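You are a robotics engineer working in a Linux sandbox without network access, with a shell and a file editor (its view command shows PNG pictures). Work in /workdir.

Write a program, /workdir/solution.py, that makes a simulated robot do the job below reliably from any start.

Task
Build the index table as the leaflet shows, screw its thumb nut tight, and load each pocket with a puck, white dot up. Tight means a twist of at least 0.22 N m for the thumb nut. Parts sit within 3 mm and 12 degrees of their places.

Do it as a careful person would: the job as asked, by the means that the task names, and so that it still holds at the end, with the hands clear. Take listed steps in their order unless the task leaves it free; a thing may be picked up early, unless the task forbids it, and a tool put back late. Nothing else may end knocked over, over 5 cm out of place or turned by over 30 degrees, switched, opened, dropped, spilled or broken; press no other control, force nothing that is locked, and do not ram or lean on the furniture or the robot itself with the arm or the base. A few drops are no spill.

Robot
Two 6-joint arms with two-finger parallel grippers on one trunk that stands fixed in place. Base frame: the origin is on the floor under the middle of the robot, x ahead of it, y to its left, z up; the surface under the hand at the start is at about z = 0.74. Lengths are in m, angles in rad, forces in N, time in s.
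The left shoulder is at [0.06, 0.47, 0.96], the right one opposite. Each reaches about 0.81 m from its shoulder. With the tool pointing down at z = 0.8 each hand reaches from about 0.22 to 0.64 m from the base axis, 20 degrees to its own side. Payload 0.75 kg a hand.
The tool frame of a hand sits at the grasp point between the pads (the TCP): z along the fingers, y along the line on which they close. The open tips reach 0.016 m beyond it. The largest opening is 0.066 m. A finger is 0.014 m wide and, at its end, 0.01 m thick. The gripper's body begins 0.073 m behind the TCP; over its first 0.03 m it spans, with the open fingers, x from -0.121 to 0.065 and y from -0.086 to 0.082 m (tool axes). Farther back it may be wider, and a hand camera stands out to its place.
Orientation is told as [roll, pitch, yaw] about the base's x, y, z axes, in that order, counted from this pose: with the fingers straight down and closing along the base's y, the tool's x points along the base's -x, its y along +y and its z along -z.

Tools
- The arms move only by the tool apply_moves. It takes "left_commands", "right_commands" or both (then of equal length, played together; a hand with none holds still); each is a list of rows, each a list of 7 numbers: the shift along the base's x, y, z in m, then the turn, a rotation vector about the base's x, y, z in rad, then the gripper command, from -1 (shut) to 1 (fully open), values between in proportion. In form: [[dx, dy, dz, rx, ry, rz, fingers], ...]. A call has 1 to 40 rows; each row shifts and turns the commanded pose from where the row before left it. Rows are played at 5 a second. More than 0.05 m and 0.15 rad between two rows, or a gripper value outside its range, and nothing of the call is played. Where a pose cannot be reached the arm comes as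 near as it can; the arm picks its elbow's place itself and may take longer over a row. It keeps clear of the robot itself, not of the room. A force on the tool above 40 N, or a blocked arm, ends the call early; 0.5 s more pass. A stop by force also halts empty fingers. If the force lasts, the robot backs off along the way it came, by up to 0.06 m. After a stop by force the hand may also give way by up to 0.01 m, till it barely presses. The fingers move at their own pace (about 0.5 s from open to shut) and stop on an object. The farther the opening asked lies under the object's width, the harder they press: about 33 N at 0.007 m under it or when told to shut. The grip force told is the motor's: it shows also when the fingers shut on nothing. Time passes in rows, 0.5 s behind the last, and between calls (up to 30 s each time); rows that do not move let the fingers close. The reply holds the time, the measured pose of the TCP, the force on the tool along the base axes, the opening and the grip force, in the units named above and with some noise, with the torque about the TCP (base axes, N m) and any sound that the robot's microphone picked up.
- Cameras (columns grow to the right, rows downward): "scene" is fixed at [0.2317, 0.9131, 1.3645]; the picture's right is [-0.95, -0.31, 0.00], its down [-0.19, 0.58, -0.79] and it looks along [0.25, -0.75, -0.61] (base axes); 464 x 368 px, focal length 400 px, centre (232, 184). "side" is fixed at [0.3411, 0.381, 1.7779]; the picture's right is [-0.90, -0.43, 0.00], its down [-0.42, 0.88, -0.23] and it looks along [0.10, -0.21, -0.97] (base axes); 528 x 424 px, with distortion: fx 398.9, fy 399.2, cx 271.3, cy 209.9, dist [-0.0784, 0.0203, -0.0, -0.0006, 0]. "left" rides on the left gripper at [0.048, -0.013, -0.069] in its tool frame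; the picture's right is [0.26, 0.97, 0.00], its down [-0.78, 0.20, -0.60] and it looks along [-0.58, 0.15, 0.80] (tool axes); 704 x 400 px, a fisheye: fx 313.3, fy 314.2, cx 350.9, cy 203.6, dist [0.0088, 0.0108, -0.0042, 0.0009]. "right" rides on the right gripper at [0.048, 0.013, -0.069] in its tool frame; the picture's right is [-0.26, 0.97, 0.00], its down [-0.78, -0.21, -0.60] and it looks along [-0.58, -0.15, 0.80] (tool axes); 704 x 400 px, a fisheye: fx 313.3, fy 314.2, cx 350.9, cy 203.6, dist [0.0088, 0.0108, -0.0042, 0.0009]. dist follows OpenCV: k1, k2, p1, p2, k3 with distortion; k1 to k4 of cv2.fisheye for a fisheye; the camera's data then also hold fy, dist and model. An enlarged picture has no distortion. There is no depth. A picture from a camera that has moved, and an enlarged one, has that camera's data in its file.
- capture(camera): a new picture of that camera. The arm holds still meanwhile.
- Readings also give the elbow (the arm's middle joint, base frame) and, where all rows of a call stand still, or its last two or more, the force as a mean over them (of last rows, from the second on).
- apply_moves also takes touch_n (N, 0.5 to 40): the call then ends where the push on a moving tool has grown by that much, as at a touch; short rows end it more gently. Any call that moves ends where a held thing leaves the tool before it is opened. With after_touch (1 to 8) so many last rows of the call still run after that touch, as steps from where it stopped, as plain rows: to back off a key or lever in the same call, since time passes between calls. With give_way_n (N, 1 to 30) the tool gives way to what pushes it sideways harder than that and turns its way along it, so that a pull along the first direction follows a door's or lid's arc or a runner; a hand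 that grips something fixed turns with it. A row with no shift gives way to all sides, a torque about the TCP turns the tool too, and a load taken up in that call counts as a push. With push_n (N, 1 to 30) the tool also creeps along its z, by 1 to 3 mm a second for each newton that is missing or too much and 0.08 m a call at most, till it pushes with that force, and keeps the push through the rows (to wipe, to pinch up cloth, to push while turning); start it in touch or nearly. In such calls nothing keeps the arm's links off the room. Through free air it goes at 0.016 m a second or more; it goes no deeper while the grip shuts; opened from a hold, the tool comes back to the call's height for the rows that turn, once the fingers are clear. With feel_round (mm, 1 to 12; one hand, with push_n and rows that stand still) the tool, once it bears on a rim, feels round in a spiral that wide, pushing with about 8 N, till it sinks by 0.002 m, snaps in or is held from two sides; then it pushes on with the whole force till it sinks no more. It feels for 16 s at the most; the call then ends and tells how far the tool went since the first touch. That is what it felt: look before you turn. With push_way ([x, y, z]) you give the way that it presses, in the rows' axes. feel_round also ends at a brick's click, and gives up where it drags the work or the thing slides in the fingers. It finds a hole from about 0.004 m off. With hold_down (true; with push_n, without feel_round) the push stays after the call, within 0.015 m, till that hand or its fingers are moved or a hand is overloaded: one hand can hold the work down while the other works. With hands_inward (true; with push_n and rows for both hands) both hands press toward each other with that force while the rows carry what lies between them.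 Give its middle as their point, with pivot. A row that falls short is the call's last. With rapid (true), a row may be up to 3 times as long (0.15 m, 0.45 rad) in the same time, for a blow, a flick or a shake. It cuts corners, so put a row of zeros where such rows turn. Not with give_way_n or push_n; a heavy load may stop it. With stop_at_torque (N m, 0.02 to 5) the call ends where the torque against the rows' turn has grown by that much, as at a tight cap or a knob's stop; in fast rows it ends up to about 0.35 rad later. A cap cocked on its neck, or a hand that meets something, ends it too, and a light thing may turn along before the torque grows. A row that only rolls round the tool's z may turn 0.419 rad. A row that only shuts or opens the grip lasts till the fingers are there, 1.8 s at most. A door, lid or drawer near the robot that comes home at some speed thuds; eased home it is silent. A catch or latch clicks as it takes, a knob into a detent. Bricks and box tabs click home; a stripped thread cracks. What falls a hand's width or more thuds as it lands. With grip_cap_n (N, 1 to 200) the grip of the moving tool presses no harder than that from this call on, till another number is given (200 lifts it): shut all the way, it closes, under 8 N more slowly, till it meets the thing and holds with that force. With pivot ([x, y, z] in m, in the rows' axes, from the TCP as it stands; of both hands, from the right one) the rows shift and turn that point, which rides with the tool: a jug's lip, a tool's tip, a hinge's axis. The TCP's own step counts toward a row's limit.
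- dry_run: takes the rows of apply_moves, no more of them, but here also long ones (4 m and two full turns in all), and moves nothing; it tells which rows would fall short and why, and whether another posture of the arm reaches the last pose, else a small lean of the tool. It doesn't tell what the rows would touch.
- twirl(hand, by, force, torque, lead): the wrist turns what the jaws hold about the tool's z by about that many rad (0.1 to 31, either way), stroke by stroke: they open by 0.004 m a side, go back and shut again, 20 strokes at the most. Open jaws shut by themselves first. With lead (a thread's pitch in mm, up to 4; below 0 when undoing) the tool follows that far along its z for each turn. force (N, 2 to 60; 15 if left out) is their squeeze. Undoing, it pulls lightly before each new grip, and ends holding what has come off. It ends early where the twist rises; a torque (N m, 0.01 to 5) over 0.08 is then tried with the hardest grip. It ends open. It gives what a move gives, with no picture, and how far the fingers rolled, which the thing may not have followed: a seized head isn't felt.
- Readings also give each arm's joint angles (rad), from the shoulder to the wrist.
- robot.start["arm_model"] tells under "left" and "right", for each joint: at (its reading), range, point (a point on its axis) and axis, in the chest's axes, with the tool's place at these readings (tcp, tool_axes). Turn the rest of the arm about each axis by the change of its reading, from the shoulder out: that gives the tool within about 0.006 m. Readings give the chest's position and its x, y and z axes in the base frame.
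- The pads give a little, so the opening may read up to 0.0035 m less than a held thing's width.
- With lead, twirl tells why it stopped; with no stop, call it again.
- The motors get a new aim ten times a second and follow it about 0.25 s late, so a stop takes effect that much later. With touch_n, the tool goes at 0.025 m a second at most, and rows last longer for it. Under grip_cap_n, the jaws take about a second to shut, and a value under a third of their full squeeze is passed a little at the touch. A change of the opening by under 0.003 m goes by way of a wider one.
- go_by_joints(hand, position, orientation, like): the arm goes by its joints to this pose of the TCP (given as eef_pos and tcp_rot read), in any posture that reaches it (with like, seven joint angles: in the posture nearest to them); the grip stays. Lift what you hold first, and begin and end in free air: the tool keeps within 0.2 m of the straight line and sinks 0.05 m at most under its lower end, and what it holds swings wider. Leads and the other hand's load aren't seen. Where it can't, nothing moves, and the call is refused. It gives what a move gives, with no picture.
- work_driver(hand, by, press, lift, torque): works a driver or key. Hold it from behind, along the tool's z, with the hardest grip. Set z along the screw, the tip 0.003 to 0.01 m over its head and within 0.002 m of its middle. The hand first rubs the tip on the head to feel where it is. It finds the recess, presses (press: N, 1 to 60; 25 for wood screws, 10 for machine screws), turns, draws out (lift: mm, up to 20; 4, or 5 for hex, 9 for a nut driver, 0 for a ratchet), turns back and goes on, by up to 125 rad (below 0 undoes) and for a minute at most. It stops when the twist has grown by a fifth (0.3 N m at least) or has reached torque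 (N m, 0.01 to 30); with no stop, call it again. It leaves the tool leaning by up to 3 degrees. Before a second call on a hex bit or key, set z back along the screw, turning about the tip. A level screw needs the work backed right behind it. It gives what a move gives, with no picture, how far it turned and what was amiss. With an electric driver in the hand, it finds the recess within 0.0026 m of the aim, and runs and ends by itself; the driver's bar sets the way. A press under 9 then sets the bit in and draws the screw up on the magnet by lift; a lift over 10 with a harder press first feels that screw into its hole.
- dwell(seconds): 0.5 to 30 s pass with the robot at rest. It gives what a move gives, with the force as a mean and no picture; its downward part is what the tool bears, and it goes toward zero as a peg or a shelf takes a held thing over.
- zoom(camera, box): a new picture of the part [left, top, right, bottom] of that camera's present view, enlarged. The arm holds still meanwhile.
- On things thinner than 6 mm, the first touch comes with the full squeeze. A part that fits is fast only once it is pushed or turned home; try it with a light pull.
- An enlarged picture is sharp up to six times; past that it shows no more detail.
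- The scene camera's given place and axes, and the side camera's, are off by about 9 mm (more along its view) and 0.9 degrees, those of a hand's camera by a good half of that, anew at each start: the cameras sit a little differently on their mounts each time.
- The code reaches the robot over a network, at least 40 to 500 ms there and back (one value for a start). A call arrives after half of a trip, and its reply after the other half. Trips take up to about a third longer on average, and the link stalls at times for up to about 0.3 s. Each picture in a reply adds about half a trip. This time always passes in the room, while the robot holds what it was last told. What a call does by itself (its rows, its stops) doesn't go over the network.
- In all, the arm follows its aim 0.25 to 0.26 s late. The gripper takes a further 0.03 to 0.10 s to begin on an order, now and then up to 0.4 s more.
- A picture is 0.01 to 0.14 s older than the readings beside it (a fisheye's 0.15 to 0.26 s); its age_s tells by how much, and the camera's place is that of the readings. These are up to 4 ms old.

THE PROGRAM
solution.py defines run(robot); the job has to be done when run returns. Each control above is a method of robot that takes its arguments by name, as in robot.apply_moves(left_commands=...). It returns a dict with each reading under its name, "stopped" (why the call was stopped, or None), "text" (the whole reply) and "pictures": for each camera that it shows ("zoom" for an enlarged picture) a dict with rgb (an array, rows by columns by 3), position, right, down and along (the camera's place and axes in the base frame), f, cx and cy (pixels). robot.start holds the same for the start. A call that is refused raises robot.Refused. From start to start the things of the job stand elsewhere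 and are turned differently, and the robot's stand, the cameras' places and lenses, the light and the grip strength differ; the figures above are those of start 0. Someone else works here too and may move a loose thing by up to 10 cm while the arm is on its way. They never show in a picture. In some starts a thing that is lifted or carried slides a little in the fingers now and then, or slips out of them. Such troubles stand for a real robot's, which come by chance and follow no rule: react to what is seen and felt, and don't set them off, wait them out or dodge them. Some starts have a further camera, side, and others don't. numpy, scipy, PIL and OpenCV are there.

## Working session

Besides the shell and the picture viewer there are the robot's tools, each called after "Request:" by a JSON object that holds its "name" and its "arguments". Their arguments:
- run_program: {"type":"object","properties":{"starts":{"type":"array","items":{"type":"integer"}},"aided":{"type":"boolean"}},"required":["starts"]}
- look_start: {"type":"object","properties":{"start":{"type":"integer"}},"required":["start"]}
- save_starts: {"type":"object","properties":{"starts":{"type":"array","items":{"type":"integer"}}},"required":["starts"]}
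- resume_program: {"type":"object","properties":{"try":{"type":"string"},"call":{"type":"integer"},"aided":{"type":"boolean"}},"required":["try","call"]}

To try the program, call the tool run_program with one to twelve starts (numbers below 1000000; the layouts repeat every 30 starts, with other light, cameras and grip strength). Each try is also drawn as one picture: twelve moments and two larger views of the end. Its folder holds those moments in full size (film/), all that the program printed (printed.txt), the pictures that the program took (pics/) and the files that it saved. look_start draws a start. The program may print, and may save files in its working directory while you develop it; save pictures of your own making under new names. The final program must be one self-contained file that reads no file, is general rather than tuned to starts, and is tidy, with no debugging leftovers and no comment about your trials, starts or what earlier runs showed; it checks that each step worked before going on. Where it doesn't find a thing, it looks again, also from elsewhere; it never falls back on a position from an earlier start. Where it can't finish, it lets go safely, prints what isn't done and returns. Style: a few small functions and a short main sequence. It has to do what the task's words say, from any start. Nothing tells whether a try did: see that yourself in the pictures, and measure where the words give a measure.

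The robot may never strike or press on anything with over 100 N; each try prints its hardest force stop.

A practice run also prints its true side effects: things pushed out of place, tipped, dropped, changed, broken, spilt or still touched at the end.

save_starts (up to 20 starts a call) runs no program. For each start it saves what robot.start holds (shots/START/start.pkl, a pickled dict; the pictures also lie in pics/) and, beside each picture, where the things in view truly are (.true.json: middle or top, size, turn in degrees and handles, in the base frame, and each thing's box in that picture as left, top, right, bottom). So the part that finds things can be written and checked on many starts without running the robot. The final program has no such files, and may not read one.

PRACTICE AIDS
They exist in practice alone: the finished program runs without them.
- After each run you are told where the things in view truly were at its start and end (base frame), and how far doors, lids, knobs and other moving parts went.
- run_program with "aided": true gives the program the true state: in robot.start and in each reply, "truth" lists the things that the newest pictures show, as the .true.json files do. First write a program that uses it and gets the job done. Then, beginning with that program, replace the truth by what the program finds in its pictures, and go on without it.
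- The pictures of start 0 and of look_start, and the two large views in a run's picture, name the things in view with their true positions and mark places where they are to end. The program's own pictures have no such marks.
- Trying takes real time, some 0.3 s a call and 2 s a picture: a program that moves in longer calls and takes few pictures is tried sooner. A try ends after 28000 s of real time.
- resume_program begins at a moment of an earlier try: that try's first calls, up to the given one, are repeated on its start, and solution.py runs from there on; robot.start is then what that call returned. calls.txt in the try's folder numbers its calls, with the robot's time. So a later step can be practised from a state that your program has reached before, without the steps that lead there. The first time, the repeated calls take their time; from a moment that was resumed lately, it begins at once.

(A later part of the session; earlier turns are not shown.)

```bash
cd /workdir; cat dev/hook.py; cat src/h_cell.py
```

```text
"""development wrapper: logs calls and views, keeps checkpoints"""
import glob, pickle, sys, time, os, io, contextlib, traceback
def note(*a): print('[%d]'%CALLS[0],*a,flush=True)
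for f in sorted(glob.glob('/workdir/src/[a-z]_*.py')): exec(compile(open(f).read(),f,'exec'))
np.set_printoptions(precision=1,suppress=True,linewidth=170,formatter={'float':lambda v:('%.4f'%v if 0<abs(v)<1 and FINE[0] else '%.1f'%v)})
FINE=[True]
def _fmt(a):
    if isinstance(a,np.ndarray) and a.dtype.kind=='f' and a.ndim==1:
        return '['+' '.join(('%.1f' if len(a)==6 else '%.4f')%v for v in a)+']'
    if isinstance(a,list) and a and isinstance(a[0],float): return '['+' '.join('%.2f'%v for v in a)+']'
    return a
def note(*a): print('[%d]'%CALLS[0],*map(_fmt,a),flush=True)
LOG=[]; REPLIES=[]; CALLS=[0]; CKPT={}; CELL_=[None]; T0=time.time()
class Spy:
    def __init__(s,robot): s.r=robot; s.start=robot.start; s.Refused=robot.Refused; s.time=0
    def __getattr__(s,name):
        f=getattr(s.r,name)
        def call(**k):
            if time.time()-T0>LIMIT[0]: raise RuntimeError('dev time limit')
            r=f(**k); CALLS[0]+=1; s.time=r.get('time_s',s.time); s.last=r
            if r.get('stopped') or 'sound' in r or any(w in r.get('text','') for w in ('thud','click','crack')): note('!!',r.get('stopped'),r.get('sound'),[l for l in r.get('text','').split('\n') if any(w in l for w in ('thud','click','crack','sound'))])
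            if 'left_finger_gap' in r: REPLIES.append((CALLS[0],name,{a:b for a,b in r.items() if a not in('pictures','text','truth')},{a:b for a,b in k.items()}))
            if 'truth' in r: s.truth=r['truth']
            return r
        return call
_picture=Arm.picture
def picture(self,take,**o):
    n=CALLS[0]; v=_picture(self,take,**o)
    RETAKES[0]+=CALLS[0]-n-1
    v.call=CALLS[0]; c=CELL_[0]
    LOG.append(dict(call=CALLS[0],side=self.side,gap=self.gap,offsets=self.offsets.copy(),mount=self.mount.copy(),who=[sys._getframe(k).f_code.co_name for k in (2,3,4)],tag=TAG[0],lens={k:x for k,x in v.lens.items() if k!='rgb'},png=cv2.imencode('.jpg',v.rgb,[cv2.IMWRITE_JPEG_QUALITY,97])[1],
        held=c and c.held and c.held.kind.name,hold=c and c.hold,things=c and [(t.kind.name,t.frame,t.fitted) for t in c.things]))
    return v
LIMIT=[7000]; TAG=['']; RETAKES=[0]
Arm.picture=picture
def state(cell):
    return dict(calls=CALLS[0],base=cell.base,board=cell.board,things=[(t.kind.name,t.frame,t.fitted) for t in cell.things],
        working=cell.working and cell.arms.index(cell.working),held=cell.held and cell.things.index(cell.held),hold=cell.hold,
        arms=[{k:v for k,v in a.__dict__.items() if k not in('robot','reply')} for a in cell.arms],cal=[(a.offsets,a.mount) for a in cell.arms])
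def checkpoint(cell,name):
    CKPT[CALLS[0]]=pickle.loads(pickle.dumps(state(cell))); note('== checkpoint',name,'real %.0f s'%(time.time()-T0),'cpu %.0f s'%time.process_time(),'sim %.0f s'%cell.arms[0].robot.time)
def restore(robot,run,call):
    s=pickle.load(open(sorted(glob.glob(f'/workdir/runs/{run}*'))[-1]+'/ckpt.pkl','rb'))[call]
    cell=Cell.__new__(Cell); KN={k.name:k for k in KINDS}; cell.arms=[]
    for d in s['arms']:
        a=Arm.__new__(Arm); a.__dict__.update(d); a.robot=robot; cell.arms.append(a)
    cell.base,cell.board,cell.hold=s['base'],s['board'],s['hold']; cell.things=[Thing(KN[n],f,x) for n,f,x in s['things']]
    cell.working=None if s['working'] is None else cell.arms[s['working']]; cell.held=None if s['held'] is None else cell.things[s['held']]
    cell.mishaps=[]; CALLS[0]=call; return cell
def session(robot,body,resume=None):
    robot=Spy(robot); cell=restore(robot,*resume) if resume else Cell(robot); CELL_[0]=cell
    with open('notes.txt','w') as f, contextlib.redirect_stdout(f):
        try: body(cell)
        except Exception: print(traceback.format_exc())
        finally:
            checkpoint(cell,'end'); pickle.dump((LOG,state(cell)),open('log.pkl','wb')); pickle.dump(REPLIES,open('replies.pkl','wb')); pickle.dump(CKPT,open('ckpt.pkl','wb'))
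def whole(robot,resume=None,first=0,last=None):
    """the whole job, or from a checkpoint on (first = number of steps done)"""
    def body(cell):
        global calibrate,search,make_room
        steps=[k for k in KINDS for _ in range(k.count)][max(first,0):last]
        if resume:
            calibrate=lambda c:None; real=search
            def search(c):
                global search; search=real
            if first>=0: make_room=lambda *a:None
        try: build(cell,steps)
        except Trouble as t: print('NOT DONE',t,[k.name for k in steps])
        clear_hands(cell); print('FINISHED',not steps)
    session(robot,body,resume)

# ---------------------------------------------------------------- the work cell

def column(x, y, radius, top, bottom=0.0):
    """Points on the top and side of an upright cylinder."""
    levels = [(r, top) for r in np.arange(radius, 0, -0.008)]
    levels += [(radius, z) for z in np.arange(top, bottom, -0.008)[1:]]
    return np.vstack([np.insert(arc(r, (x, y), count=int(r / 0.0008) + 4)[1:], 2, z, 1) for r, z in levels])


def block(x0, x1, y0, y1, top, step=0.007):
    grid = np.meshgrid(np.arange(x0, x1 + step / 2, step), np.arange(y0, y1 + step / 2, step), [top])
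    sides = [box(x0, x1, y0, y1, z, step=step)[:, :3] for z in np.arange(top, 0, -step)]
    return np.vstack([np.stack(grid, -1).reshape(-1, 3), *sides])


def sheet(corner, across, along, step=0.015):
    shares = np.meshgrid(*[np.linspace(0, 1, int(length(side) / step) + 2) for side in (across, along)])
    return np.add(corner, np.stack(shares, -1).reshape(-1, 2) @ [across, along])


MOTOR_BULK = np.vstack([block(0.029, 0.072, -0.022, 0.022, 0.04), column(0.05, 0, 0.005, 0.065, 0.04),
                        apply(pose((0.056, 0.022, 0.026), rotation([-TURN / 4, 0, 0])), column(0, 0, 0.0125, 0.056))])
BASE_BULK = np.vstack([block(-0.075, 0.105, -0.07, 0.085, 0.013), column(0, 0, 0.024, 0.037), MOTOR_BULK])
LEADS = (0.056, 0.09, 0)
PEGS = [(0, 0, 0.027), (-0.0675, 0, 0.022), (-0.135, 0, 0.022)]
BOARD_BULK = np.vstack([block(-0.167, 0.032, -0.035, 0.035, 0.007), *[column(x, y, 0.014, top) for x, y, top in PEGS]])
# Room that is left to the leaflet behind the base and to the binders on its left.
BACKDROP = np.vstack([sheet((-0.25, 0.185, 0), (0.5, 0, 0), (0, 0.16, 0.28)),
                      sheet((-0.49, 0.03, 0), (0, 0.4, 0), (0, 0, 0.33))])


def outside(*excesses):
    """How far points lie outside a box, given how far they lie beyond each pair of its faces."""
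    return functools.reduce(np.maximum, excesses)


def hand_clearance(tool, gap, points):
    """How far the hand stays from the table and from points; the fingers pass over what is lower than their tips."""
    tips = apply(tool, [(a, b * gap / 2, 0.0151) for a in (-0.002, 0.008) for b in (-1, 1)])[:, 2].min()
    lowest = apply(tool, HAND_CORNERS)[:, 2].min() - TABLE
    x, y, z = local = tool[:3, :3].T @ points.T - (tool[:3, 3] @ tool[:3, :3])[:, None]
    near = (x > -0.15) & (x < 0.1) & (abs(y) < 0.115)
    behind = local.compress(near & (z < -0.035), 1)
    body = np.maximum(HAND_BOXES[..., :1] - behind, behind - HAND_BOXES[..., 1:]).max(1)
    x, y, z = local.compress(near & (points[:, 2] > tips - 0.0005), 1)
    back, y = 0.0151 - z, abs(y) - gap / 2
    finger = outside(-0.003 - 0.36 * back - x, x - 0.009 - 0.22 * back, -y, y - 0.004 - 0.38 * back,
                     abs(back - 0.045) - 0.045)
    return min(body.min(initial=0.03), finger.min(initial=1) + 0.004, lowest, 1 if tips > TABLE - 0.001 else -1) - 0.004


def part_clearance(kind, frame, points):
    x, y, z = apply(inverse(frame), points).T
    return min(outside(np.hypot(x - a, y) - radius, abs(z - height / 2) - height / 2).min(initial=frame[2, 3] - TABLE)
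               for a, radius, height in kind.bulk)


def sight_clearance(eye, point, points):
    """How far the line of sight to a point stays from the points that are higher."""
    offsets = points[points[:, 2] > point[2]] - point
    return np.sqrt(abs((offsets ** 2).sum(1) - (offsets @ unit(eye - point)) ** 2).min(initial=1))


def bulk_of(kind, frame):
    """Points on a part and on the room under it."""
    under = TABLE - frame[2, 3] if tilt_of(frame) < 0.1 and kind is not PUCK else 0
    return apply(frame, np.vstack([column(x, 0, radius, height, under) for x, radius, height in kind.bulk]))


class Cell:
    """The two arms and what is known of the things on the table. The hold is the held thing's frame in the hand."""

    def __init__(self, robot):
        self.arms = [Arm(robot, 'left'), Arm(robot, 'right')]
        self.base, self.board, self.things = None, None, []
        self.working, self.held, self.hold = None, None, None
        self.mishaps = []

    def all(self, kind, fitted=None):
        return [thing for thing in self.things if thing.kind is kind and fitted in (None, thing.fitted)]

    def obstacles(self, *without):
        fixtures = ((self.base, BASE_BULK), (self.base, BACKDROP), (self.board, BOARD_BULK))
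        return np.vstack([np.zeros((0, 3)), *[apply(frame, bulk) for frame, bulk in fixtures if frame is not None],
                          *[bulk_of(thing.kind, thing.frame) for thing in self.things if thing not in without]])

    def use(self, arm):
        """Parks the other arm, so that this one has the table to itself."""
        if self.working is not arm:
            self.park(self.arms[arm is self.arms[0]])
            self.working = arm

    def park(self, arm):
        self.go(arm, pose((0.27, 0.52 * arm.sign, 1.07), facing(0, 0)))

    def room(self, arm, tool, points):
        """How far the hand and what it holds stay from points."""
        load = part_clearance(self.held.kind, tool @ self.hold, points) if self.held else 1
        return min(hand_clearance(tool, arm.gap, points), load)

    def let_down(self, arm, tools, points):
        """A load's way, lowered to a little over what it passes, so that the load does not fall far if it slips."""
        depths = np.zeros(len(tools))
        for k, tool in enumerate(tools):
            while arm.reaches(tool := raised(tool, -0.01), 0.6) and self.room(arm, tool, points) > 0.02:
                depths[k] += 0.01
        climbs = 0.015 * abs(np.subtract.outer(range(len(tools)), range(len(tools))))
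        return [raised(tool, -max(depth - 0.02, 0)) for tool, depth in zip(tools, (depths + climbs).min(1))]

    def way_to(self, arm, goal):
        """Corners of a clear way: up, across and down."""
        start, points = arm.tool(), self.obstacles(self.held)
        floor = max(start[2, 3], goal[2, 3], TABLE + (0.1 if self.board is not None else 0.17))
        best, most, high = None, 0, min(start[2, 3], goal[2, 3]) > TABLE + 0.17
        for height in (0, *np.arange(floor, floor + 0.17, 0.02)):
            ends = [arm.lifted(tool, height) for tool in (start, goal)]
            tools = arm.line(*ends, pace=0.015)
            if (height or high) and all(arm.reaches(tool, 0.6) for tool in tools):
                room = min(self.room(arm, tool, points) for tool in tools)
                if room > most + 0.001:
                    best, most = [ends[0], *tools], room
                if room > 0.02:
                    break
        return best and [*(self.let_down(arm, best, points) if self.held else (best[0], best[-1])), goal]

    def go(self, arm, goal, optional=False):
        corners = self.way_to(arm, goal)
        if corners is None and not optional:
            raise Trouble(f'no clear way for the {arm.side} arm')
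        if corners:
            arm.move(*corners)
        return corners is not None

    def look_from(self, arm, tool):
        """Takes an empty hand to a viewpoint and opens it, if there is room."""
        if tool is None or hand_clearance(tool, OPEN, self.obstacles()) < 0.01:
            return False
        self.use(arm)
        if not self.go(arm, tool, optional=True):
            return False
        if arm.opening < OPEN:
            arm.grip(OPEN)
        return True

    def look_at(self, point, distance, turn=0.0):
        """Points the better placed hand at a point and returns its arm, or None if there is no room."""
        arm = min(self.arms, key=lambda a: length(a.shoulder - point) - 0.08 * (a is self.working))
        for farther in (0, 0.04, 0.08, 0.15):
            if self.look_from(arm, arm.view_pose(point, distance + farther, turn=turn)):
                return arm
        return None
```

```bash
cd /workdir; cat src/j_grips.py src/l_nut.py
```

```text
# ---------------------------------------------------------------- choosing grips

GRIP_POINT = np.array([0.003, 0, 0.011])
# Leans for the spindle alone, which may have to be taken up lying.
FAR_LEANS = (-2.5, -2.25, -2, -1.75, -1.5, -1.25, -1.05, -0.85, -0.7, 1.15, 1.4, 1.7, 2)
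LEANS = (-0.3, -0.15, 0, 0.1, 0.2, 0.3, 0.4, 0.5, 0.6, 0.7, 0.78, 0.85, 0.92, 1.0, *FAR_LEANS)
LEAN_COSTS = 4 * np.square(LEANS)[:, None]    # a leaning hand seats and turns things less surely
AZIMUTHS = np.arange(36) * TURN / 36
ANY_TURN = range(len(AZIMUTHS))
PLAY = 0.012
LIFT = 0.035
RELAY_COST = 1.8


@dataclass
class Seat:
    """Where a part goes. Gates are the heights over it at which the part has to find its way in."""
    frame: np.ndarray
    gates: tuple = ()
    drop: float = 0.0    # the fingers cannot follow the part over this last stretch
    threaded: bool = False

    @property
    def entry(self):
        return max(self.gates, default=0.0)


@dataclass
class Leg:
    """One way of moving a thing: the tool's frame on the thing, and where the thing ends."""
    cost: float
    arm: Arm
    hand: np.ndarray
    seat: Seat


def hand_on(kind, azimuth, lean):
    """The tool's frame in the frame of a part that it grips.

    An upright hand has the nut on its roll axis. A hand that leans far grips higher, to clear what lies under it.
    """
    point = GRIP_POINT * [kind is not NUT or lean != 0, 1, 1.25 if lean in FAR_LEANS else 1]
    tool = facing(azimuth, lean) @ pose(-point)
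    tips = kind.tips + (lean > 0.75) * min(0.005, 0.45 * (kind.height - kind.tips))
    return raised(tool, tips - apply(tool, FINGER[:2])[:, 2].min())


def hover(tool, share=1.0):
    """A pose back from a grip, from which the part is seen."""
    return raised(tool @ pose(-0.03 * share * UP), 0.025 * share)


def awkwardness(cell, arm, kind, tool, top, points, rise):
    """The cost of holding a part, whose top is given, from a tool pose and lifting it; infinite if impossible."""
    if not (arm.reaches(tool) and arm.reaches(raised(tool, rise), 0.594)):
        return np.inf
    room = 1
    for other in (tool, hover(tool, 0.4), hover(tool), raised(tool, rise / 2)):
        room = min(room, hand_clearance(other, kind.width + PLAY, points))
        if room < -0.005:
            return np.inf
    others = points[(points[:, 2] > top[2]) & (length(points[:, :2] - top[:2]) > 0.012)]
    sight = min(sight_clearance((other @ arm.mount)[:3, 3], top, others) for other in (raised(tool, 0.01), hover(tool)))
    mishaps = sum(who is arm and apart(tool, where) < 0.03 and length(difference(tool, where)[3:]) < 0.5
                  for who, where in cell.mishaps)
    q, stretch = backward(arm.shoulder, tool), length(wrist_of(tool) - arm.shoulder)
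    return (1.5 * (np.pi - tilt_of(tool)) + 0.1 * abs(q[5]) + 0.2 * abs(q[3]) + 8 * max(stretch - 0.56, 0)
            + 2 * max(1 - room / 0.012, 0) ** 2 + (room < 0) * (5 - 500 * room)
            + 2 * max(1 - sight / 0.015, 0) + 1.5 * mishaps)


def grip_costs(cell, kind, frame, points, rise=LIFT):
    """How awkward it is to hold a part at a frame and to lift it from there, by arm, lean and azimuth."""
    frame = raised(frame, max(TABLE - frame[2, 3], 0))
    points, top = points[length(points[:, :2] - frame[:2, 3]) < 0.27], apply(frame, kind.height * UP)
    costs = np.full((len(cell.arms), len(LEANS), len(AZIMUTHS)), np.inf)
    for (n, lean), (k, azimuth) in itertools.product(enumerate(LEANS), enumerate(AZIMUTHS)):
        off_flats = abs(wrap(azimuth, TURN / 4)) if kind is SPINDLE else 0
        if off_flats < 0.55 and (kind is SPINDLE or lean not in FAR_LEANS):
            tool, extra = frame @ hand_on(kind, azimuth, lean), 20 * off_flats + 0.75 * (lean in FAR_LEANS)
            costs[:, n, k] = [awkwardness(cell, arm, kind, tool, top, points, rise) + extra for arm in cell.arms]
    return costs


def stroke_costs(costs):
    """From the costs of grips, those of the best clockwise strokes that start with them."""
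    worst = np.maximum.accumulate([np.roll(costs, k, axis=2) for k in range(len(AZIMUTHS) - 3)])
    return np.min([worst[k] + 20 / k - 0.6 for k in range(3, len(worst))], 0)


def symmetries(kind):
    """The turns, in azimuth steps, after which a part fits its seat as well."""
    return range(0, len(AZIMUTHS), round(kind.period / AZIMUTHS[1]) or 1)


def best_leg(arms, kind, pick, place, seat, turns):
    total = np.stack([pick + np.roll(place, -turn, axis=2) for turn in turns])
    t, a, n, k = np.unravel_index(total.argmin(), total.shape)
    turned = replace(seat, frame=seat.frame @ spin(AZIMUTHS[turns[t]]))
    return Leg(total.min(), arms[a], hand_on(kind, AZIMUTHS[k], LEANS[n]), turned)


def free_places(cell, thing, points):
    """Clear places on the table: some that both arms reach, and one near the thing, but off what it may lie on."""
    if not thing.on_table():
        points = np.vstack([points, column(*thing.frame[:2, 3], thing.kind.radius + 0.02, 0.001)])
    grid = table_points(cell, 0.015)
    grid = grid[grid[:, 0] > 0.28]
    room = KDTree(points[:, :2]).query(grid[:, :2])[0] - thing.kind.radius
    usable = (room > 0.02) & (length(grid[:, :2] - cell.base[:2, 3]) > 0.18)
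    grid, crowding = grid[usable], 3 * np.maximum(0.05 - room[usable], 0)
    spans = np.array([length(grid[:, :2] - arm.shoulder[:2]) for arm in cell.arms])
    near = length(grid[:, :2] - thing.frame[:2, 3]) + 3 * np.maximum(spans.min(0) - 0.54, 0)
    places = []
    for score in (spans.max(0) + crowding, spans.max(0) + crowding, spans.max(0) + crowding, near + crowding):
        fresh = [k for k in np.argsort(score) if all(length(grid[k] - place) > 0.04 for place in places)]
        places += [grid[k] for k in fresh[:1]]
    return [pose(place) for place in places]


def rests(cell, thing, points):
    """Where a thing can be left, as (seat, cost, the turns that it may have there)."""
    places = free_places(cell, thing, points)
    if thing.kind is not SPINDLE:
        return [(Seat(frame), RELAY_COST, ANY_TURN) for frame in places]
    beds = [lying(frame[:3, 3], yaw) for frame in places for yaw in AZIMUTHS[::3]] * int(is_lying(thing.frame))
    beds = [frame for frame in beds if part_clearance(SPINDLE, frame, points) > 0.008]
    return [(Seat(raised(cell.board, SOCKET_FLOOR), (0.02,)), RELAY_COST, ANY_TURN),
            *[(Seat(frame), 3 * RELAY_COST, ANY_TURN) for frame in places],
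            *[(Seat(frame), 2 * RELAY_COST, symmetries(SPINDLE)) for frame in beds]]


def plan_move(cell, thing, seat):
    """The first leg of the handiest way to the seat: straight there, or to a rest for a new grip."""
    arms, kind, points = cell.arms, thing.kind, cell.obstacles(thing)
    pick = grip_costs(cell, kind, thing.frame, points)
    place = grip_costs(cell, kind, raised(seat.frame, seat.drop), points, seat.entry + 0.012)
    place = (stroke_costs(place) if seat.threaded else place) + LEAN_COSTS * (kind is not SPINDLE)
    best = best_leg(arms, kind, pick, place, seat, symmetries(kind))
    least = best.cost
    for rest, cost, turns in rests(cell, thing, points):
        if least > pick.min() + cost + place.min():
            between = grip_costs(cell, kind, rest.frame, points)
            for turn in turns:
                first = best_leg(arms, kind, pick, between, rest, [turn])
                second = best_leg(arms, kind, np.roll(between, -turn, axis=2), place, seat, symmetries(kind))
                if first.cost + second.cost + cost < least:
                    best, least = first, first.cost + second.cost + cost
    note('plan', kind.name, best.arm.side, 'cost', round(best.cost, 2), round(least, 2), 'lean', round(np.pi - tilt_of(best.hand), 2), best.seat.frame[:3, 3])
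    return best if np.isfinite(least) else None


def cheapest(legs):
    return min((leg for leg in legs if np.isfinite(leg.cost)), key=lambda leg: leg.cost, default=None)


def plan_aside(cell, thing):
    """The handiest leg to any free place."""
    kind, points = thing.kind, cell.obstacles(thing)
    pick = grip_costs(cell, kind, thing.frame, points)
    return cheapest(best_leg(cell.arms, kind, pick, grip_costs(cell, kind, frame, points), Seat(frame), ANY_TURN)
                    for frame in free_places(cell, thing, points))


def plan_rest(cell, arm):
    """The handiest leg that takes the held thing, as it is held, to a rest."""
    kind, points, hand, legs = cell.held.kind, cell.obstacles(cell.held), inverse(cell.hold), []
    for rest, cost, turns in rests(cell, cell.held, points):
        for turn in turns:
            frame = rest.frame @ spin(AZIMUTHS[turn])
            top = apply(frame, kind.height * UP)
            effort = awkwardness(cell, arm, kind, raised(frame, 0.002) @ hand, top, points, LIFT)
            legs.append(Leg(cost + effort, arm, hand, replace(rest, frame=frame)))
    return cheapest(legs)


def plan_stroke(cell, nut, seat):
    """The grip from which the nut is best turned."""
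    costs = stroke_costs(grip_costs(cell, NUT, nut.frame, cell.obstacles(nut), 0.01))
    leg = best_leg(cell.arms, NUT, costs + LEAN_COSTS, np.zeros_like(costs), seat, [0])
    note('stroke plan', leg.arm.side, round(leg.cost, 2), round(np.pi - tilt_of(leg.hand), 2))
    if not np.isfinite(leg.cost):
        raise Trouble('no hand can turn the nut')
    return leg


# ---------------------------------------------------------------- the thumb nut

NUT_PITCH = 0.00125
THREAD_STIFFNESS = 0.5    # N m for each rad, once the nut bears on the washer
TIGHT_TWIST = 0.48        # well over the 0.22 N m asked, as the joint's friction is in the reading
MOST_TURNS = 9
INDEX_PLAY = 0.11         # how far tightening leaves the disc turned in the play of the cross


def about(axis, angle):
    return axis @ spin(angle) @ inverse(axis)


def orbit(arm, axis, tool, angle, **options):
    """Swings the hand from a pose round an upright axis."""
    pace = 0.13 if tilt_of(tool) > np.pi - 0.06 else 0.085
    steps = np.linspace(0, angle, int(abs(angle) / pace) + 2)[1:]
    arm.drive([arm.joints_for(about(axis, step) @ tool) for step in steps], touching=True, **options)


def swing_room(cell, arm, axis):
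    """How far the hand can swing clockwise round an upright axis."""
    points = cell.obstacles(*cell.all(NUT))
    for angle in np.arange(0, TURN, 0.1):
        tool = about(axis, -angle - 0.1) @ arm.tool()
        if not arm.reaches(tool, 0.594) or hand_clearance(tool, NUT.width + PLAY, points) < 0:
            break
    return angle


def start_thread(cell, arm, axis):
    """Turns the held nut by one stroke under a light push, so that its thread takes; back again if it strays."""
    tool, angle = arm.tool(), swing_room(cell, arm, axis)
    orbit(arm, axis, tool, -angle, force=2.0)
    arm.relax()
    measure_held(cell, arm)
    note('thread', angle, difference(arm.tool() @ cell.hold, axis) * 1e3)
    if apart(arm.tool() @ cell.hold, axis) > 0.0025:
        orbit(arm, axis, about(axis, -angle) @ tool, angle + 0.2)
        raise Trouble('the nut has missed its thread')


def stroke(cell, arm, axis, twists):
    """Turns the gripped nut as far as the hand can swing or until it is tight; lists the twists, returns the angle."""
    tool, room, angle = arm.tool(), swing_room(cell, arm, axis), 0.0
    while angle < room and min(twists[-2:]) < TIGHT_TWIST:
        step = min(np.clip((TIGHT_TWIST - twists[-1]) / THREAD_STIFFNESS, 0.08, 0.6), room - angle + 0.01)
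        orbit(arm, axis, about(axis, -angle) @ tool, -step, force=1.0, rest=False)
        angle += step
        if not holding(arm, NUT):
            raise Trouble('the fingers have slipped off the nut')
        twists.append(arm.twist())
    note('stroke', round(angle, 2), [float(t) for t in twists[-12:]], arm.gap, difference(arm.tool(), about(axis, -angle) @ tool) * 1e3)
    arm.relax()
    return angle


def screw_down(cell, nut, arm, hand):
    """Turns the nut stroke by stroke until it is tight, and then the whole stack back into the middle of its play."""
    approach(cell, arm, nut, hand)
    top, turned, twists = upright(*nut.frame[:3, 3], yaw_of(nut.frame)), 0.0, [0.0]
    descend(arm, NUT, top @ hand)
    while turned < MOST_TURNS * TURN:
        nut.frame = raised(top, max(-NUT_PITCH * turned / TURN, TABLE + NUT_SEATED - top[2, 3]))
        arm.settle(nut.frame @ hand, 0.001, 0.002)
        close_on(arm, NUT)
        angle = stroke(cell, arm, nut.frame, twists)
        turned += angle
        if min(twists[-2:]) >= TIGHT_TWIST:
            orbit(arm, nut.frame, arm.tool(), INDEX_PLAY)
            arm.relax()
            return withdraw(arm, NUT)
        arm.grip(NUT.width + PLAY)
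        orbit(arm, nut.frame, about(nut.frame, -angle) @ nut.frame @ hand, angle)
    raise Trouble('the nut does not get tight')


def tighten(cell, seat):
    """Puts the nut on its thread and screws it tight."""
    mishaps = []
    for _ in range(3):
        nut = fit(cell, NUT, seat)
        cell.mishaps = mishaps
        leg = plan_stroke(cell, nut, seat)
        try:
            screw_down(cell, nut, leg.arm, leg.hand)
            found = look_for(cell, NUT, nut.frame, (-0.004, 0, 0.004))
            if found is not None and abs(found[2, 3] - TABLE - NUT_SEATED) < 0.003:
                nut.frame, nut.fitted = raised(seat.frame, NUT_SEATED - NUT_ON_THREAD), True
                return
        except Trouble as trouble:
            print(trouble)
            recover(cell, nut, leg)
    raise Trouble('the nut is not tight on the washer')
```

```bash
cd /workdir; cat src/e_arm.py src/d_models.py
```

```text
# ---------------------------------------------------------------- the arms

OPEN = 0.066
STIFFNESS = np.array([40, 100, 110, 30, 55, 11])
# The ranges in x, y and z of the fingers' rail, the camera, and the wrist with the housing behind it.
HAND_BOXES = np.array([[(-0.036, 0.04), (-0.086, 0.086), (-0.11, -0.07)], [(0, 0.067), (-0.03, 0.03), (-0.09, -0.066)],
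                       [(-0.121, 0.045), (-0.04, 0.04), (-0.23, -0.088)]])
HAND_CORNERS = np.vstack([list(itertools.product(*ranges)) for ranges in HAND_BOXES])


def near_trunk(tool):
    """Whether a low hand is closer to the robot's body than the robot lets it go."""
    if tool[0, 3] > 0.45 or tool[2, 3] > 0.88:
        return False
    return apply(tool, HAND_CORNERS)[:, 0].min() < 0.175 or apply(tool, -0.09 * UP)[0] < 0.265


class Arm:
    """One arm, moved in true poses: its calibration and the give and friction of its joints are allowed for."""

    def __init__(self, robot, side):
        sign = 1 if side == 'left' else -1
        axes = [[0.2562 * sign, -0.7765, -0.5755], [0.9666, 0.206 * sign, 0.1525 * sign], [-0.001, -0.5955, 0.8034]]
        self.robot, self.side, self.sign = robot, side, sign
        self.shoulder = np.array([0.06, 0.47 * sign, 0.96])
        self.given_mount = pose([0.0477, -0.0122 * sign, -0.0698], Rotation.from_matrix(axes).as_matrix())
        self.mount, self.offsets = self.given_mount, np.zeros(6)
        self.trim, self.opening = np.zeros(6), OPEN
        self.lens = robot.start['pictures'][side]
        self.read(robot.start)
        self.aim = self.joints + self.lag(self.joints)

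    def read(self, reply):
        axes = Rotation.from_euler('xyz', reply[self.side + '_tcp_rot']).as_matrix() @ np.diag([-1, 1, -1])
        self.joints = backward(self.shoulder, pose(reply[self.side + '_eef_pos'], axes))
        self.gap, self.reply = reply[self.side + '_finger_gap'], reply

    def tool(self):
        return forward(self.shoulder, self.joints + self.offsets)

    def push(self):
        """The upward force on the tool, with the joints' friction in it."""
        return self.reply[self.side + '_contact_force'][2]

    def twist(self):
        """The torque of the roll joint, told as a clockwise torque about the upright."""
        along = forward(self.shoulder, self.joints)[:3, 2]
        return np.dot(self.reply[self.side + '_wrist_torque'], along) / along[2]

    def bearing_to(self, point):
        return np.arctan2(point[1] - self.shoulder[1], point[0] - self.shoulder[0])

    def reaches(self, tool, limit=0.588):
        if length(wrist_of(tool) - self.shoulder) > limit or near_trunk(tool):
            return False
        q = backward(self.shoulder, tool)
        return (q > LOWEST).all() and (q < HIGHEST).all()

    def lifted(self, tool, height):
        """The tool raised to at least that height; drawn in and unbent where it would be out of reach."""
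        tool = raised(tool, max(0, height - tool[2, 3]))
        wrist = wrist_of(tool) - self.shoulder
        excess = length(wrist[:2]) - np.sqrt(max(0.595 ** 2 - wrist[2] ** 2, 0))
        tool = pose(np.r_[-max(excess, 0) * unit(wrist[:2]), 0]) @ tool
        return forward(self.shoulder, np.clip(backward(self.shoulder, tool), LOWEST + 0.02, HIGHEST - 0.02))

    def lag(self, q, way=0):
        """How far the command must lie ahead of each joint, against weight and, on its way, against friction."""
        reach = UPPER_ARM * np.sin(q[1] + CROOK) + FOREARM * np.sin(q[1] + q[2]) - 0.26
        weight = np.array([0, -0.0105 - 0.048 * reach, -0.011, 0, 0, 0])
        friction = np.array([0.0035, 0.006 + 0.02 * reach, 0.005, 0.001, 0.001, 0.003])
        return weight + friction * way + self.trim

    def rows(self, start, end):
        """As few rows as may lead from one joint aim to another."""
        for count in range(2, 200):
            tools = [forward(self.shoulder, q) for q in np.linspace(start, end, count)]
            steps = np.array([difference(b, a) for a, b in zip(tools, tools[1:])])
            if length(steps[:, :3]).max() < 0.047 and length(steps[:, 3:]).max() < 0.14:
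                break
        return [[*step, 2 * self.opening / OPEN - 1] for step in steps.tolist()]

    def play(self, aims, **options):
        """Sends joint aims as rows."""
        rows = [row for start, end in zip([self.aim, *aims], aims) for row in self.rows(start, end)]
        self.aim = aims[-1]
        for first in range(0, len(rows), 40):
            self.read(self.robot.apply_moves(**{self.side + '_commands': rows[first:first + 40]}, **options))
            if self.reply['stopped'] or any('out of reach' in name for name in self.reply):
                self.trim = np.zeros(6)
                self.aim = self.joints + self.lag(self.joints)
                raise Trouble(f"the {self.side} arm ended its move early: {self.reply['stopped'] or 'out of reach'}")

    def drive(self, goals, touching=False, force=0.0, rest=True, **options):
        """Moves through joint angles, pressing down with a force. In free air, it trims the lag model first."""
        if not touching:
            self.trim += self.aim - self.joints - self.lag(self.joints)
        aims, last, way = [], self.joints, 0
        for q in goals + goals[-1:] * 2 * rest:
            way = np.clip(way + (q - last) / 0.002, -1, 1)
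            push = -force * jacobian(self.shoulder, q, forward(self.shoulder, q)[:3, 3])[2] / STIFFNESS
            aims.append(q + self.lag(q, way) + push)
            last = q
        self.play(aims + [last + self.lag(last) + push] * rest, **options)

    def dip(self, depth, touching):
        """Lowers the tool by the shoulder alone."""
        step = np.array([0, depth / length(self.tool()[:2, 3] - self.shoulder[:2]), 0, 0, 0, 0])
        self.drive([self.joints + share * step for share in (0.3, 0.6, 0.85, 1)], touching)

    def skid(self, spot):
        """The heading in which a spot of the tool skids when a dip presses it on something."""
        slopes = jacobian(self.shoulder, self.joints, apply(self.tool(), spot))[:3]
        give = slopes @ (slopes[2] / STIFFNESS)
        x, y, _ = give / give[2] - slopes[:, 1] / slopes[2, 1]
        return np.arctan2(y, x)

    def rub(self):
        """Takes the fingertips round a small spiral and back by the wrist alone, and rolls them to and fro."""
        sways = [np.sin(t / 4) * np.array([0, 0, 0, 0.014 * np.cos(t), 0.012 * np.sin(t), 0.06 * np.sin(1.5 * t)])
                 for t in np.linspace(0, 2 * TURN, 19)[1:]]
        self.play([self.aim + sway for sway in sways])

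    def relax(self):
        """Takes the strain out of the arm, so that it stays where it is when it lets go."""
        self.play([self.joints + self.lag(self.joints)])

    def line(self, start, end, pace=0.03):
        """Tool poses on a straight line, with a gentle start and end."""
        ends = []
        for tool in (start, end):
            waist = self.bearing_to(wrist_of(tool))
            azimuth = waist + wrap(yaw_of(tool @ pitch(np.pi)) - waist)
            ends.append(np.r_[tool[:3, 3], rotvec(tool @ inverse(facing(azimuth, 0))), azimuth])
        step = ends[1] - ends[0]
        times = np.linspace(0, np.pi, int(max(length(step[:3]) / pace, length(step[3:]) / 0.085)) + 2)[1:]
        return [pose(v[:3], swung(v[3:6], v[6])) for v in ends[0] + np.outer(0.5 - 0.5 * np.cos(times), step)]

    def route(self, corners, pace=0.03):
        corners = [self.tool(), *corners]
        return [tool for a, b in zip(corners, corners[1:]) for tool in self.line(a, b, pace)]

    def joints_for(self, tool):
        return backward(self.shoulder, tool) - self.offsets

    def move(self, *corners, pace=0.03, touching=False, force=0.0, **options):
        self.drive([self.joints_for(tool) for tool in self.route(corners, pace)], touching, force, **options)

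    def error_at(self, goal, spot):
        """How far a spot of the tool is from its place at the goal, and how the joints move it."""
        return (difference(goal @ pose(spot), self.tool() @ pose(spot)),
                jacobian(self.shoulder, self.joints + self.offsets, apply(self.tool(), spot)))

    def correction(self, goal, spot, slack, movers, upward):
        """Joint steps toward the goal. Big joints that are within their slack stay, and the movers make up for them."""
        error, slopes = self.error_at(goal, spot)
        step, weights = self.joints_for(goal) - self.joints, np.array([1, 1, upward, 0.03, 0.03, 0.05])
        step[:3] *= abs(step[:3]) > slack
        left = (error - slopes @ step) * weights
        step[movers] += np.linalg.lstsq(slopes[:, movers] * weights[:, None], left, rcond=None)[0]
        return step

    def settle(self, goal, across, height, spot=(0, 0, 0.012)):
        """Corrects the pose until a spot of the tool is in its place; returns what is left."""
        trim, shifts = self.trim.copy(), []
        for ease in np.linspace(1, 1.7, 10):
            error, _ = self.error_at(goal, spot)
            if length(error[:2]) < across * ease and abs(error[2]) < height * ease and length(error[3:]) < 0.014 * ease:
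                break
            shifts.append(error[:3])
            if len(shifts) > 2 and length(shifts[-1]) > 0.005 and length(shifts[-1] - shifts[-3]) < 0.001:
                self.trim = trim
                self.relax()
                raise Trouble(f'the {self.side} hand is held up')
            slack = np.array([0.003, 0.001, 0.005] if abs(error[2]) > height * ease else [0.004, 0.006, 0.008]) * ease
            step = self.correction(goal, spot, slack, [3, 4, 5], 0.05)
            self.drive([self.joints + step / 2, self.joints + step])
        return error

    def line_up(self, goal, spot, height, across):
        """Sets the arm at a height over the goal, so that a dip takes a spot of the tool there."""
        for ease in np.linspace(1, 1.7, 10):
            error, slopes = self.error_at(goal, spot)
            left, spare = error - slopes[:, 1] * error[2] / slopes[2, 1], -error[2] - height
            if length(left[:2]) < across * ease and length(left[3:]) < 0.014 * ease and -0.002 < spare < 0.004:
                break
            step = self.correction(goal, spot, np.array([0.004, 0, 0.008]) * ease, [1, 3, 4, 5], 1)
            step[1] += height / slopes[2, 1]
            step[1] *= not -0.003 < step[1] < 0.006
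            self.drive([self.joints + step / 2, self.joints + step])
        note('  lined up', left * 1e3, round(spare * 1e3, 1))

    def grip(self, opening, **options):
        self.opening = opening
        self.play([self.aim] * 2, **options)

    def picture(self, take, **options):
        """A view taken while the arm is at rest."""
        for _ in range(4):
            view = View(self, take(), **options)
            moved = length(difference(view.tool(), self.tool())[:3])
            self.joints = view.joints
            if moved < 0.0008:
                break
        return view

    def capture(self):
        return self.picture(lambda: self.robot.capture(camera=self.side)['pictures'][self.side])

    def zoom(self, point, radius, **options):
        """An enlarged view of a ball round a point."""
        seen = apply(inverse(self.tool() @ self.mount), point)
        half = np.clip(self.lens['f'] * np.arctan(radius / length(seen)), 60, 200)
        middle = np.clip(project(self.lens, seen), half, np.array(self.lens['rgb'].shape[1::-1]) - half)
        region = [int(v) for v in (*(middle - half), *(middle + half))]
        return self.picture(lambda: self.robot.zoom(camera=self.side, box=region)['pictures']['zoom'], **options)

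    def view_pose(self, point, distance, sway=(0, 0), turn=0.0):
        """A pose that points at a point from a distance, leaning outward only as far as the reach asks."""
        bearing = self.bearing_to(point)
        for outward in sorted(np.arange(-0.6, 1.3, 0.03), key=abs):
            swing = apply(spin(bearing), [sway[1], -sway[0] - outward, 0])
            tool = pose(point, swung(swing, bearing + turn)) @ pose(-distance * UP)
            if self.reaches(tool, 0.575) and self.reaches(raised(tool, 0.03)):
                return tool
        return None


# ---------------------------------------------------------------- the things of the job
# The base's frame lies on the table under the housing, with x toward the motor's shaft.
# A part's frame lies in the middle of its underside.

SCREWS = [(x, y) for x in (-0.063, 0.093) for y in (-0.058, 0.073)]
MARKS = Shape([box(-0.03, 0.06, -0.065, -0.047, 0.012, step=0.003),
               *[ring(0.00215, 0.0147, centre=screw, count=16) for screw in SCREWS]])
BASE = Shape([MARKS.edges, box(-0.075, 0.105, -0.07, 0.085, 0.0115, step=0.008), rings((17.8, 35.5), (23.5, 36.2))],
             [(0, 0, 0.0237, 0.012, 0.035)])
POCKET = 0.0557 * np.sqrt([0.5, 0.5])


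def finger_shape(gap):
    lines = [((-0.0018, 0, 0.0151), (0.008, 0, 0.0151)), ((-0.0018, 0, 0.0151), (-0.0145, 0.0035, -0.02)),
             ((0.008, 0.002, 0.0151), (0.0121, 0.0107, -0.005))]
    edges = []
    for line, side in itertools.product(lines, (-1, 1)):
        a, b = np.add(line, [0, gap / 2, 0]) * [1, side, 1]
        edges += [[*point, *unit(b - a), 0, 0, -1] for point in np.linspace(a, b, 22)[1:-1]]
    return Shape(edges)


def crank_shape():
    body = arc(0.0259, start=0.77, end=TURN - 0.77)
    hollow = arc(0.0361, (0.05, 0), np.pi + 0.52, np.pi - 0.52, 16)
    arm = np.vstack([path([(0.024, -0.0091), (0.0355, -0.0075)])[:-1], arc(0.0075, (0.0355, 0), -1.57, 1.57, 12),
                     path([(0.0355, 0.0075), (0.024, 0.0091)])[1:]])
    flat = path([(0.0032, -0.003), (0.0032, 0.003)], 0.001)
    hole = np.vstack([arc(0.0052, start=0.9, end=TURN - 0.9, count=16), flat])
    return Shape([curve(body, 0.014), curve(body, 0.0003, OUTSIDE), curve(hollow, 0.014), curve(arm, 0.0053),
                  ring(0.0029, 0.0133, centre=(0.0355, 0), count=14), rings((10.2, 27.5)), curve(hole, 0.0275)],
                 [(0, 0, 0.0102, 0.014, 0.0275)], [(-0.004, 0, 0.018, 0, 0.014)])


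def cross_shape():
    slot = [path([(0.0355, -0.0032), (0.015, -0.0032)]), path([(0.015, 0.0032), (0.0355, 0.0032)])]
    tips = [arc(0.0356, start=a, end=a + 0.155, count=3) for a in (0.09, -0.245)]
    hollow = arc(0.0266, (0.0354, 0.0354), -1.6, -3.11, 20)
    quarter = [curve(line, 0.008) for line in (*slot, *tips, hollow)] + [curve(hollow, 0.0003, OUTSIDE)]
    return Shape([fourfold(*quarter), rings((12.6, 21.8)), box(-0.0063, 0.0063, -0.0063, 0.0063, 0.0218)],
                 [(0, 0, 0.0126, 0.008, 0.0218)])


def spindle_shape():
    corner = [riser(0.006, 0.006, 0.028, 0.0915, seen, 0.003) for seen in ((1, 0, 0), (0, 1, 0))]
    flat = [curve(path([(half, -half), (half, half)], 0.0015), z, seen)
            for half, z, seen in ((0.006, 0.028, OUTSIDE), (0.006, 0.0915, (1, 0.6)), (0.0045, 0.094, OUTSIDE))]
    turned = rings((7.5, 1, OUTSIDE), (10.5, 24.3, OUTSIDE), (10.4, 28), (4, 109.5, (1, 1.3)), (3, 111),
                   (10.5, 27.7, BELOW), (4, 109.5, BELOW))
    return Shape([fourfold(*corner, *flat), turned],
                 [(0, 0, 0.0039, 0.094, 0.1095), (0, 0, 0.0105, 0.024, 0.028), (0, 0, 0.0075, 0.001, 0.024)],
                 [(0, 0, 0.006, 0.028, 0.0915)])


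def turned_shape(radius, height, *profile):
    return Shape([rings(*profile)], [(0, 0, radius, 0, height)])


@dataclass(eq=False)
class Kind:
    """A kind of part. Its bulk is a few upright cylinders (x, radius, height); the last one is gripped."""
    name: str
    shape: Shape
    colour: str
    face: tuple          # inner and outer radius and height of a ring that shows the colour
    bulk: list
    tips: float          # how far over the underside the fingertips end
    period: float = 0    # the turn after which it looks the same; 0 if round
    count: int = 1

    def __post_init__(self):
        self.radius = max(x + radius for x, radius, _ in self.bulk)
        self.width, self.height = 2 * self.bulk[-1][1], self.bulk[-1][2]


BEARING = Kind('ball bearing', turned_shape(0.0175, 0.0103, (14.2, 10.8), (10.2, 10.7), (8.3, 11), (7.6, 10),
                                            (17.5, 10.3, BEVEL), (17.5, 0.6, OUTSIDE)),
               'red', (0.0112, 0.0132, 0.0107), [(0, 0.0175, 0.011)], 0.0045)
SPINDLE = Kind('spindle', spindle_shape(), None, None, [(0, 0.0105, 0.028), (0, 0.006, 0.111)], 0.07, TURN / 4)
CRANK = Kind('drive crank', crank_shape(), 'green', (0.007, 0.016, 0.02),
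             [(0, 0.026, 0.014), (0.0355, 0.0075, 0.0135), (0, 0.0102, 0.0275)], 0.0165, TURN)
CROSS = Kind('geneva cross', cross_shape(), 'yellow', (0.01, 0.02, 0.015),
             [(0, 0.0356, 0.008), (0, 0.0126, 0.022)], 0.011, TURN / 4)
SLEEVE = Kind('spacer sleeve', turned_shape(0.014, 0.0155, (9.8, 16), (8.8, 15), (13.5, 16), (14, 15.5, BEVEL),
                                            (14, 0.5, OUTSIDE)),
              'black', (0.0105, 0.013, 0.016), [(0, 0.014, 0.016)], 0.004)
DISC = Kind('index disc', Shape([rings((83.5, 12), (83.5, 0.3, OUTSIDE), (18.1, 28)),
                                 fourfold(ring(0.02, 0.012, centre=POCKET, count=32)),
                                 box(-0.0063, 0.0063, -0.0063, 0.0063, 0.028)], [(0, 0, 0.018, 0.012, 0.028)]),
            'red', (0.04, 0.08, 0.012), [(0, 0.0835, 0.012), (0, 0.018, 0.028)], 0.015, TURN / 4)
WASHER = Kind('clamp washer', turned_shape(0.017, 0.0075, (5.3, 8), (4.3, 7), (16.5, 8),
                                           (17, 7.5, BEVEL), (17, 0.5, OUTSIDE)),
              'blue', (0.007, 0.015, 0.008), [(0, 0.017, 0.008)], 0.0015)
NUT = Kind('thumb nut', Shape([rings((4.3, 19.3), (5, 20), (17.5, 20))], [(0, 0, 0.0178, 0.008, 0.019)]),
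           'black', (0.006, 0.016, 0.02), [(0, 0.018, 0.02)], 0.005)
PUCK = Kind('work puck', turned_shape(0.019, 0.018, (9, 19.1), (18, 19), (19, 18, BEVEL), (19, 1, OUTSIDE)),
            'black', (0.0105, 0.017, 0.019), [(0, 0.019, 0.019)], 0.009, count=4)
KINDS = (BEARING, SPINDLE, CRANK, CROSS, SLEEVE, DISC, WASHER, NUT, PUCK)
SOCKET_FLOOR, THREAD_START, NUT_ON_THREAD, NUT_SEATED = 0.008, 0.094, 0.1268, 0.119
BOARD = Kind('peg board', Shape([box(-0.167, 0.032, -0.035, 0.035, 0.007, step=0.005),
                                 rings((13.6, 27), (13.6, 7, OUTSIDE)),
                                 placed(pose(SOCKET_FLOOR * UP), SPINDLE.shape.edges)],
                                [(0, 0, 0.0136, 0.007, 0.027)], [(0, 0, 0.006, 0.027, 0.1)]),
             None, None, [(0, 0, 0)], 0)
# Slopes of a lying spindle, and the heights of its middle: on the table, and with an end or both on something low.
SPINDLE_RESTS = [(0.07, 0.0086), (0.18, 0.0125), (0.28, 0.016), (-0.05, 0.012), (-0.15, 0.015), (0.07, 0.018)]


def lying(point, heading, slope=0.07, height=0.0086):
    """The frame of a spindle that lies on a flat, with its middle over a point and its thread toward the heading."""
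    return upright(*point[:2], TABLE + height, heading) @ pitch(TURN / 4 + slope) @ pose(-SPINDLE.height / 2 * UP)


def is_lying(frame):
    return tilt_of(frame) > 1


def at_rest(frame):
    """A measured frame without what is likely to be error: a slight tilt, or the roll and depth of a lying spindle."""
    if is_lying(frame):
        middle, slope = apply(frame, SPINDLE.height / 2 * UP), tilt_of(frame) - TURN / 4
        least = max(0.0105 - 0.0275 * slope, 0.006 + 0.036 * slope)
        return lying(middle, np.arctan2(frame[1, 2], frame[0, 2]), slope, max(middle[2] - TABLE, least))
    return upright(*frame[:3, 3], yaw_of(frame)) if tilt_of(frame) < 0.025 else frame


@dataclass(eq=False)
class Thing:
    kind: Kind
    frame: np.ndarray
    fitted: bool = False

    def on_table(self):
        return self.frame[2, 3] < TABLE + 0.007 and tilt_of(self.frame) < 0.1
```

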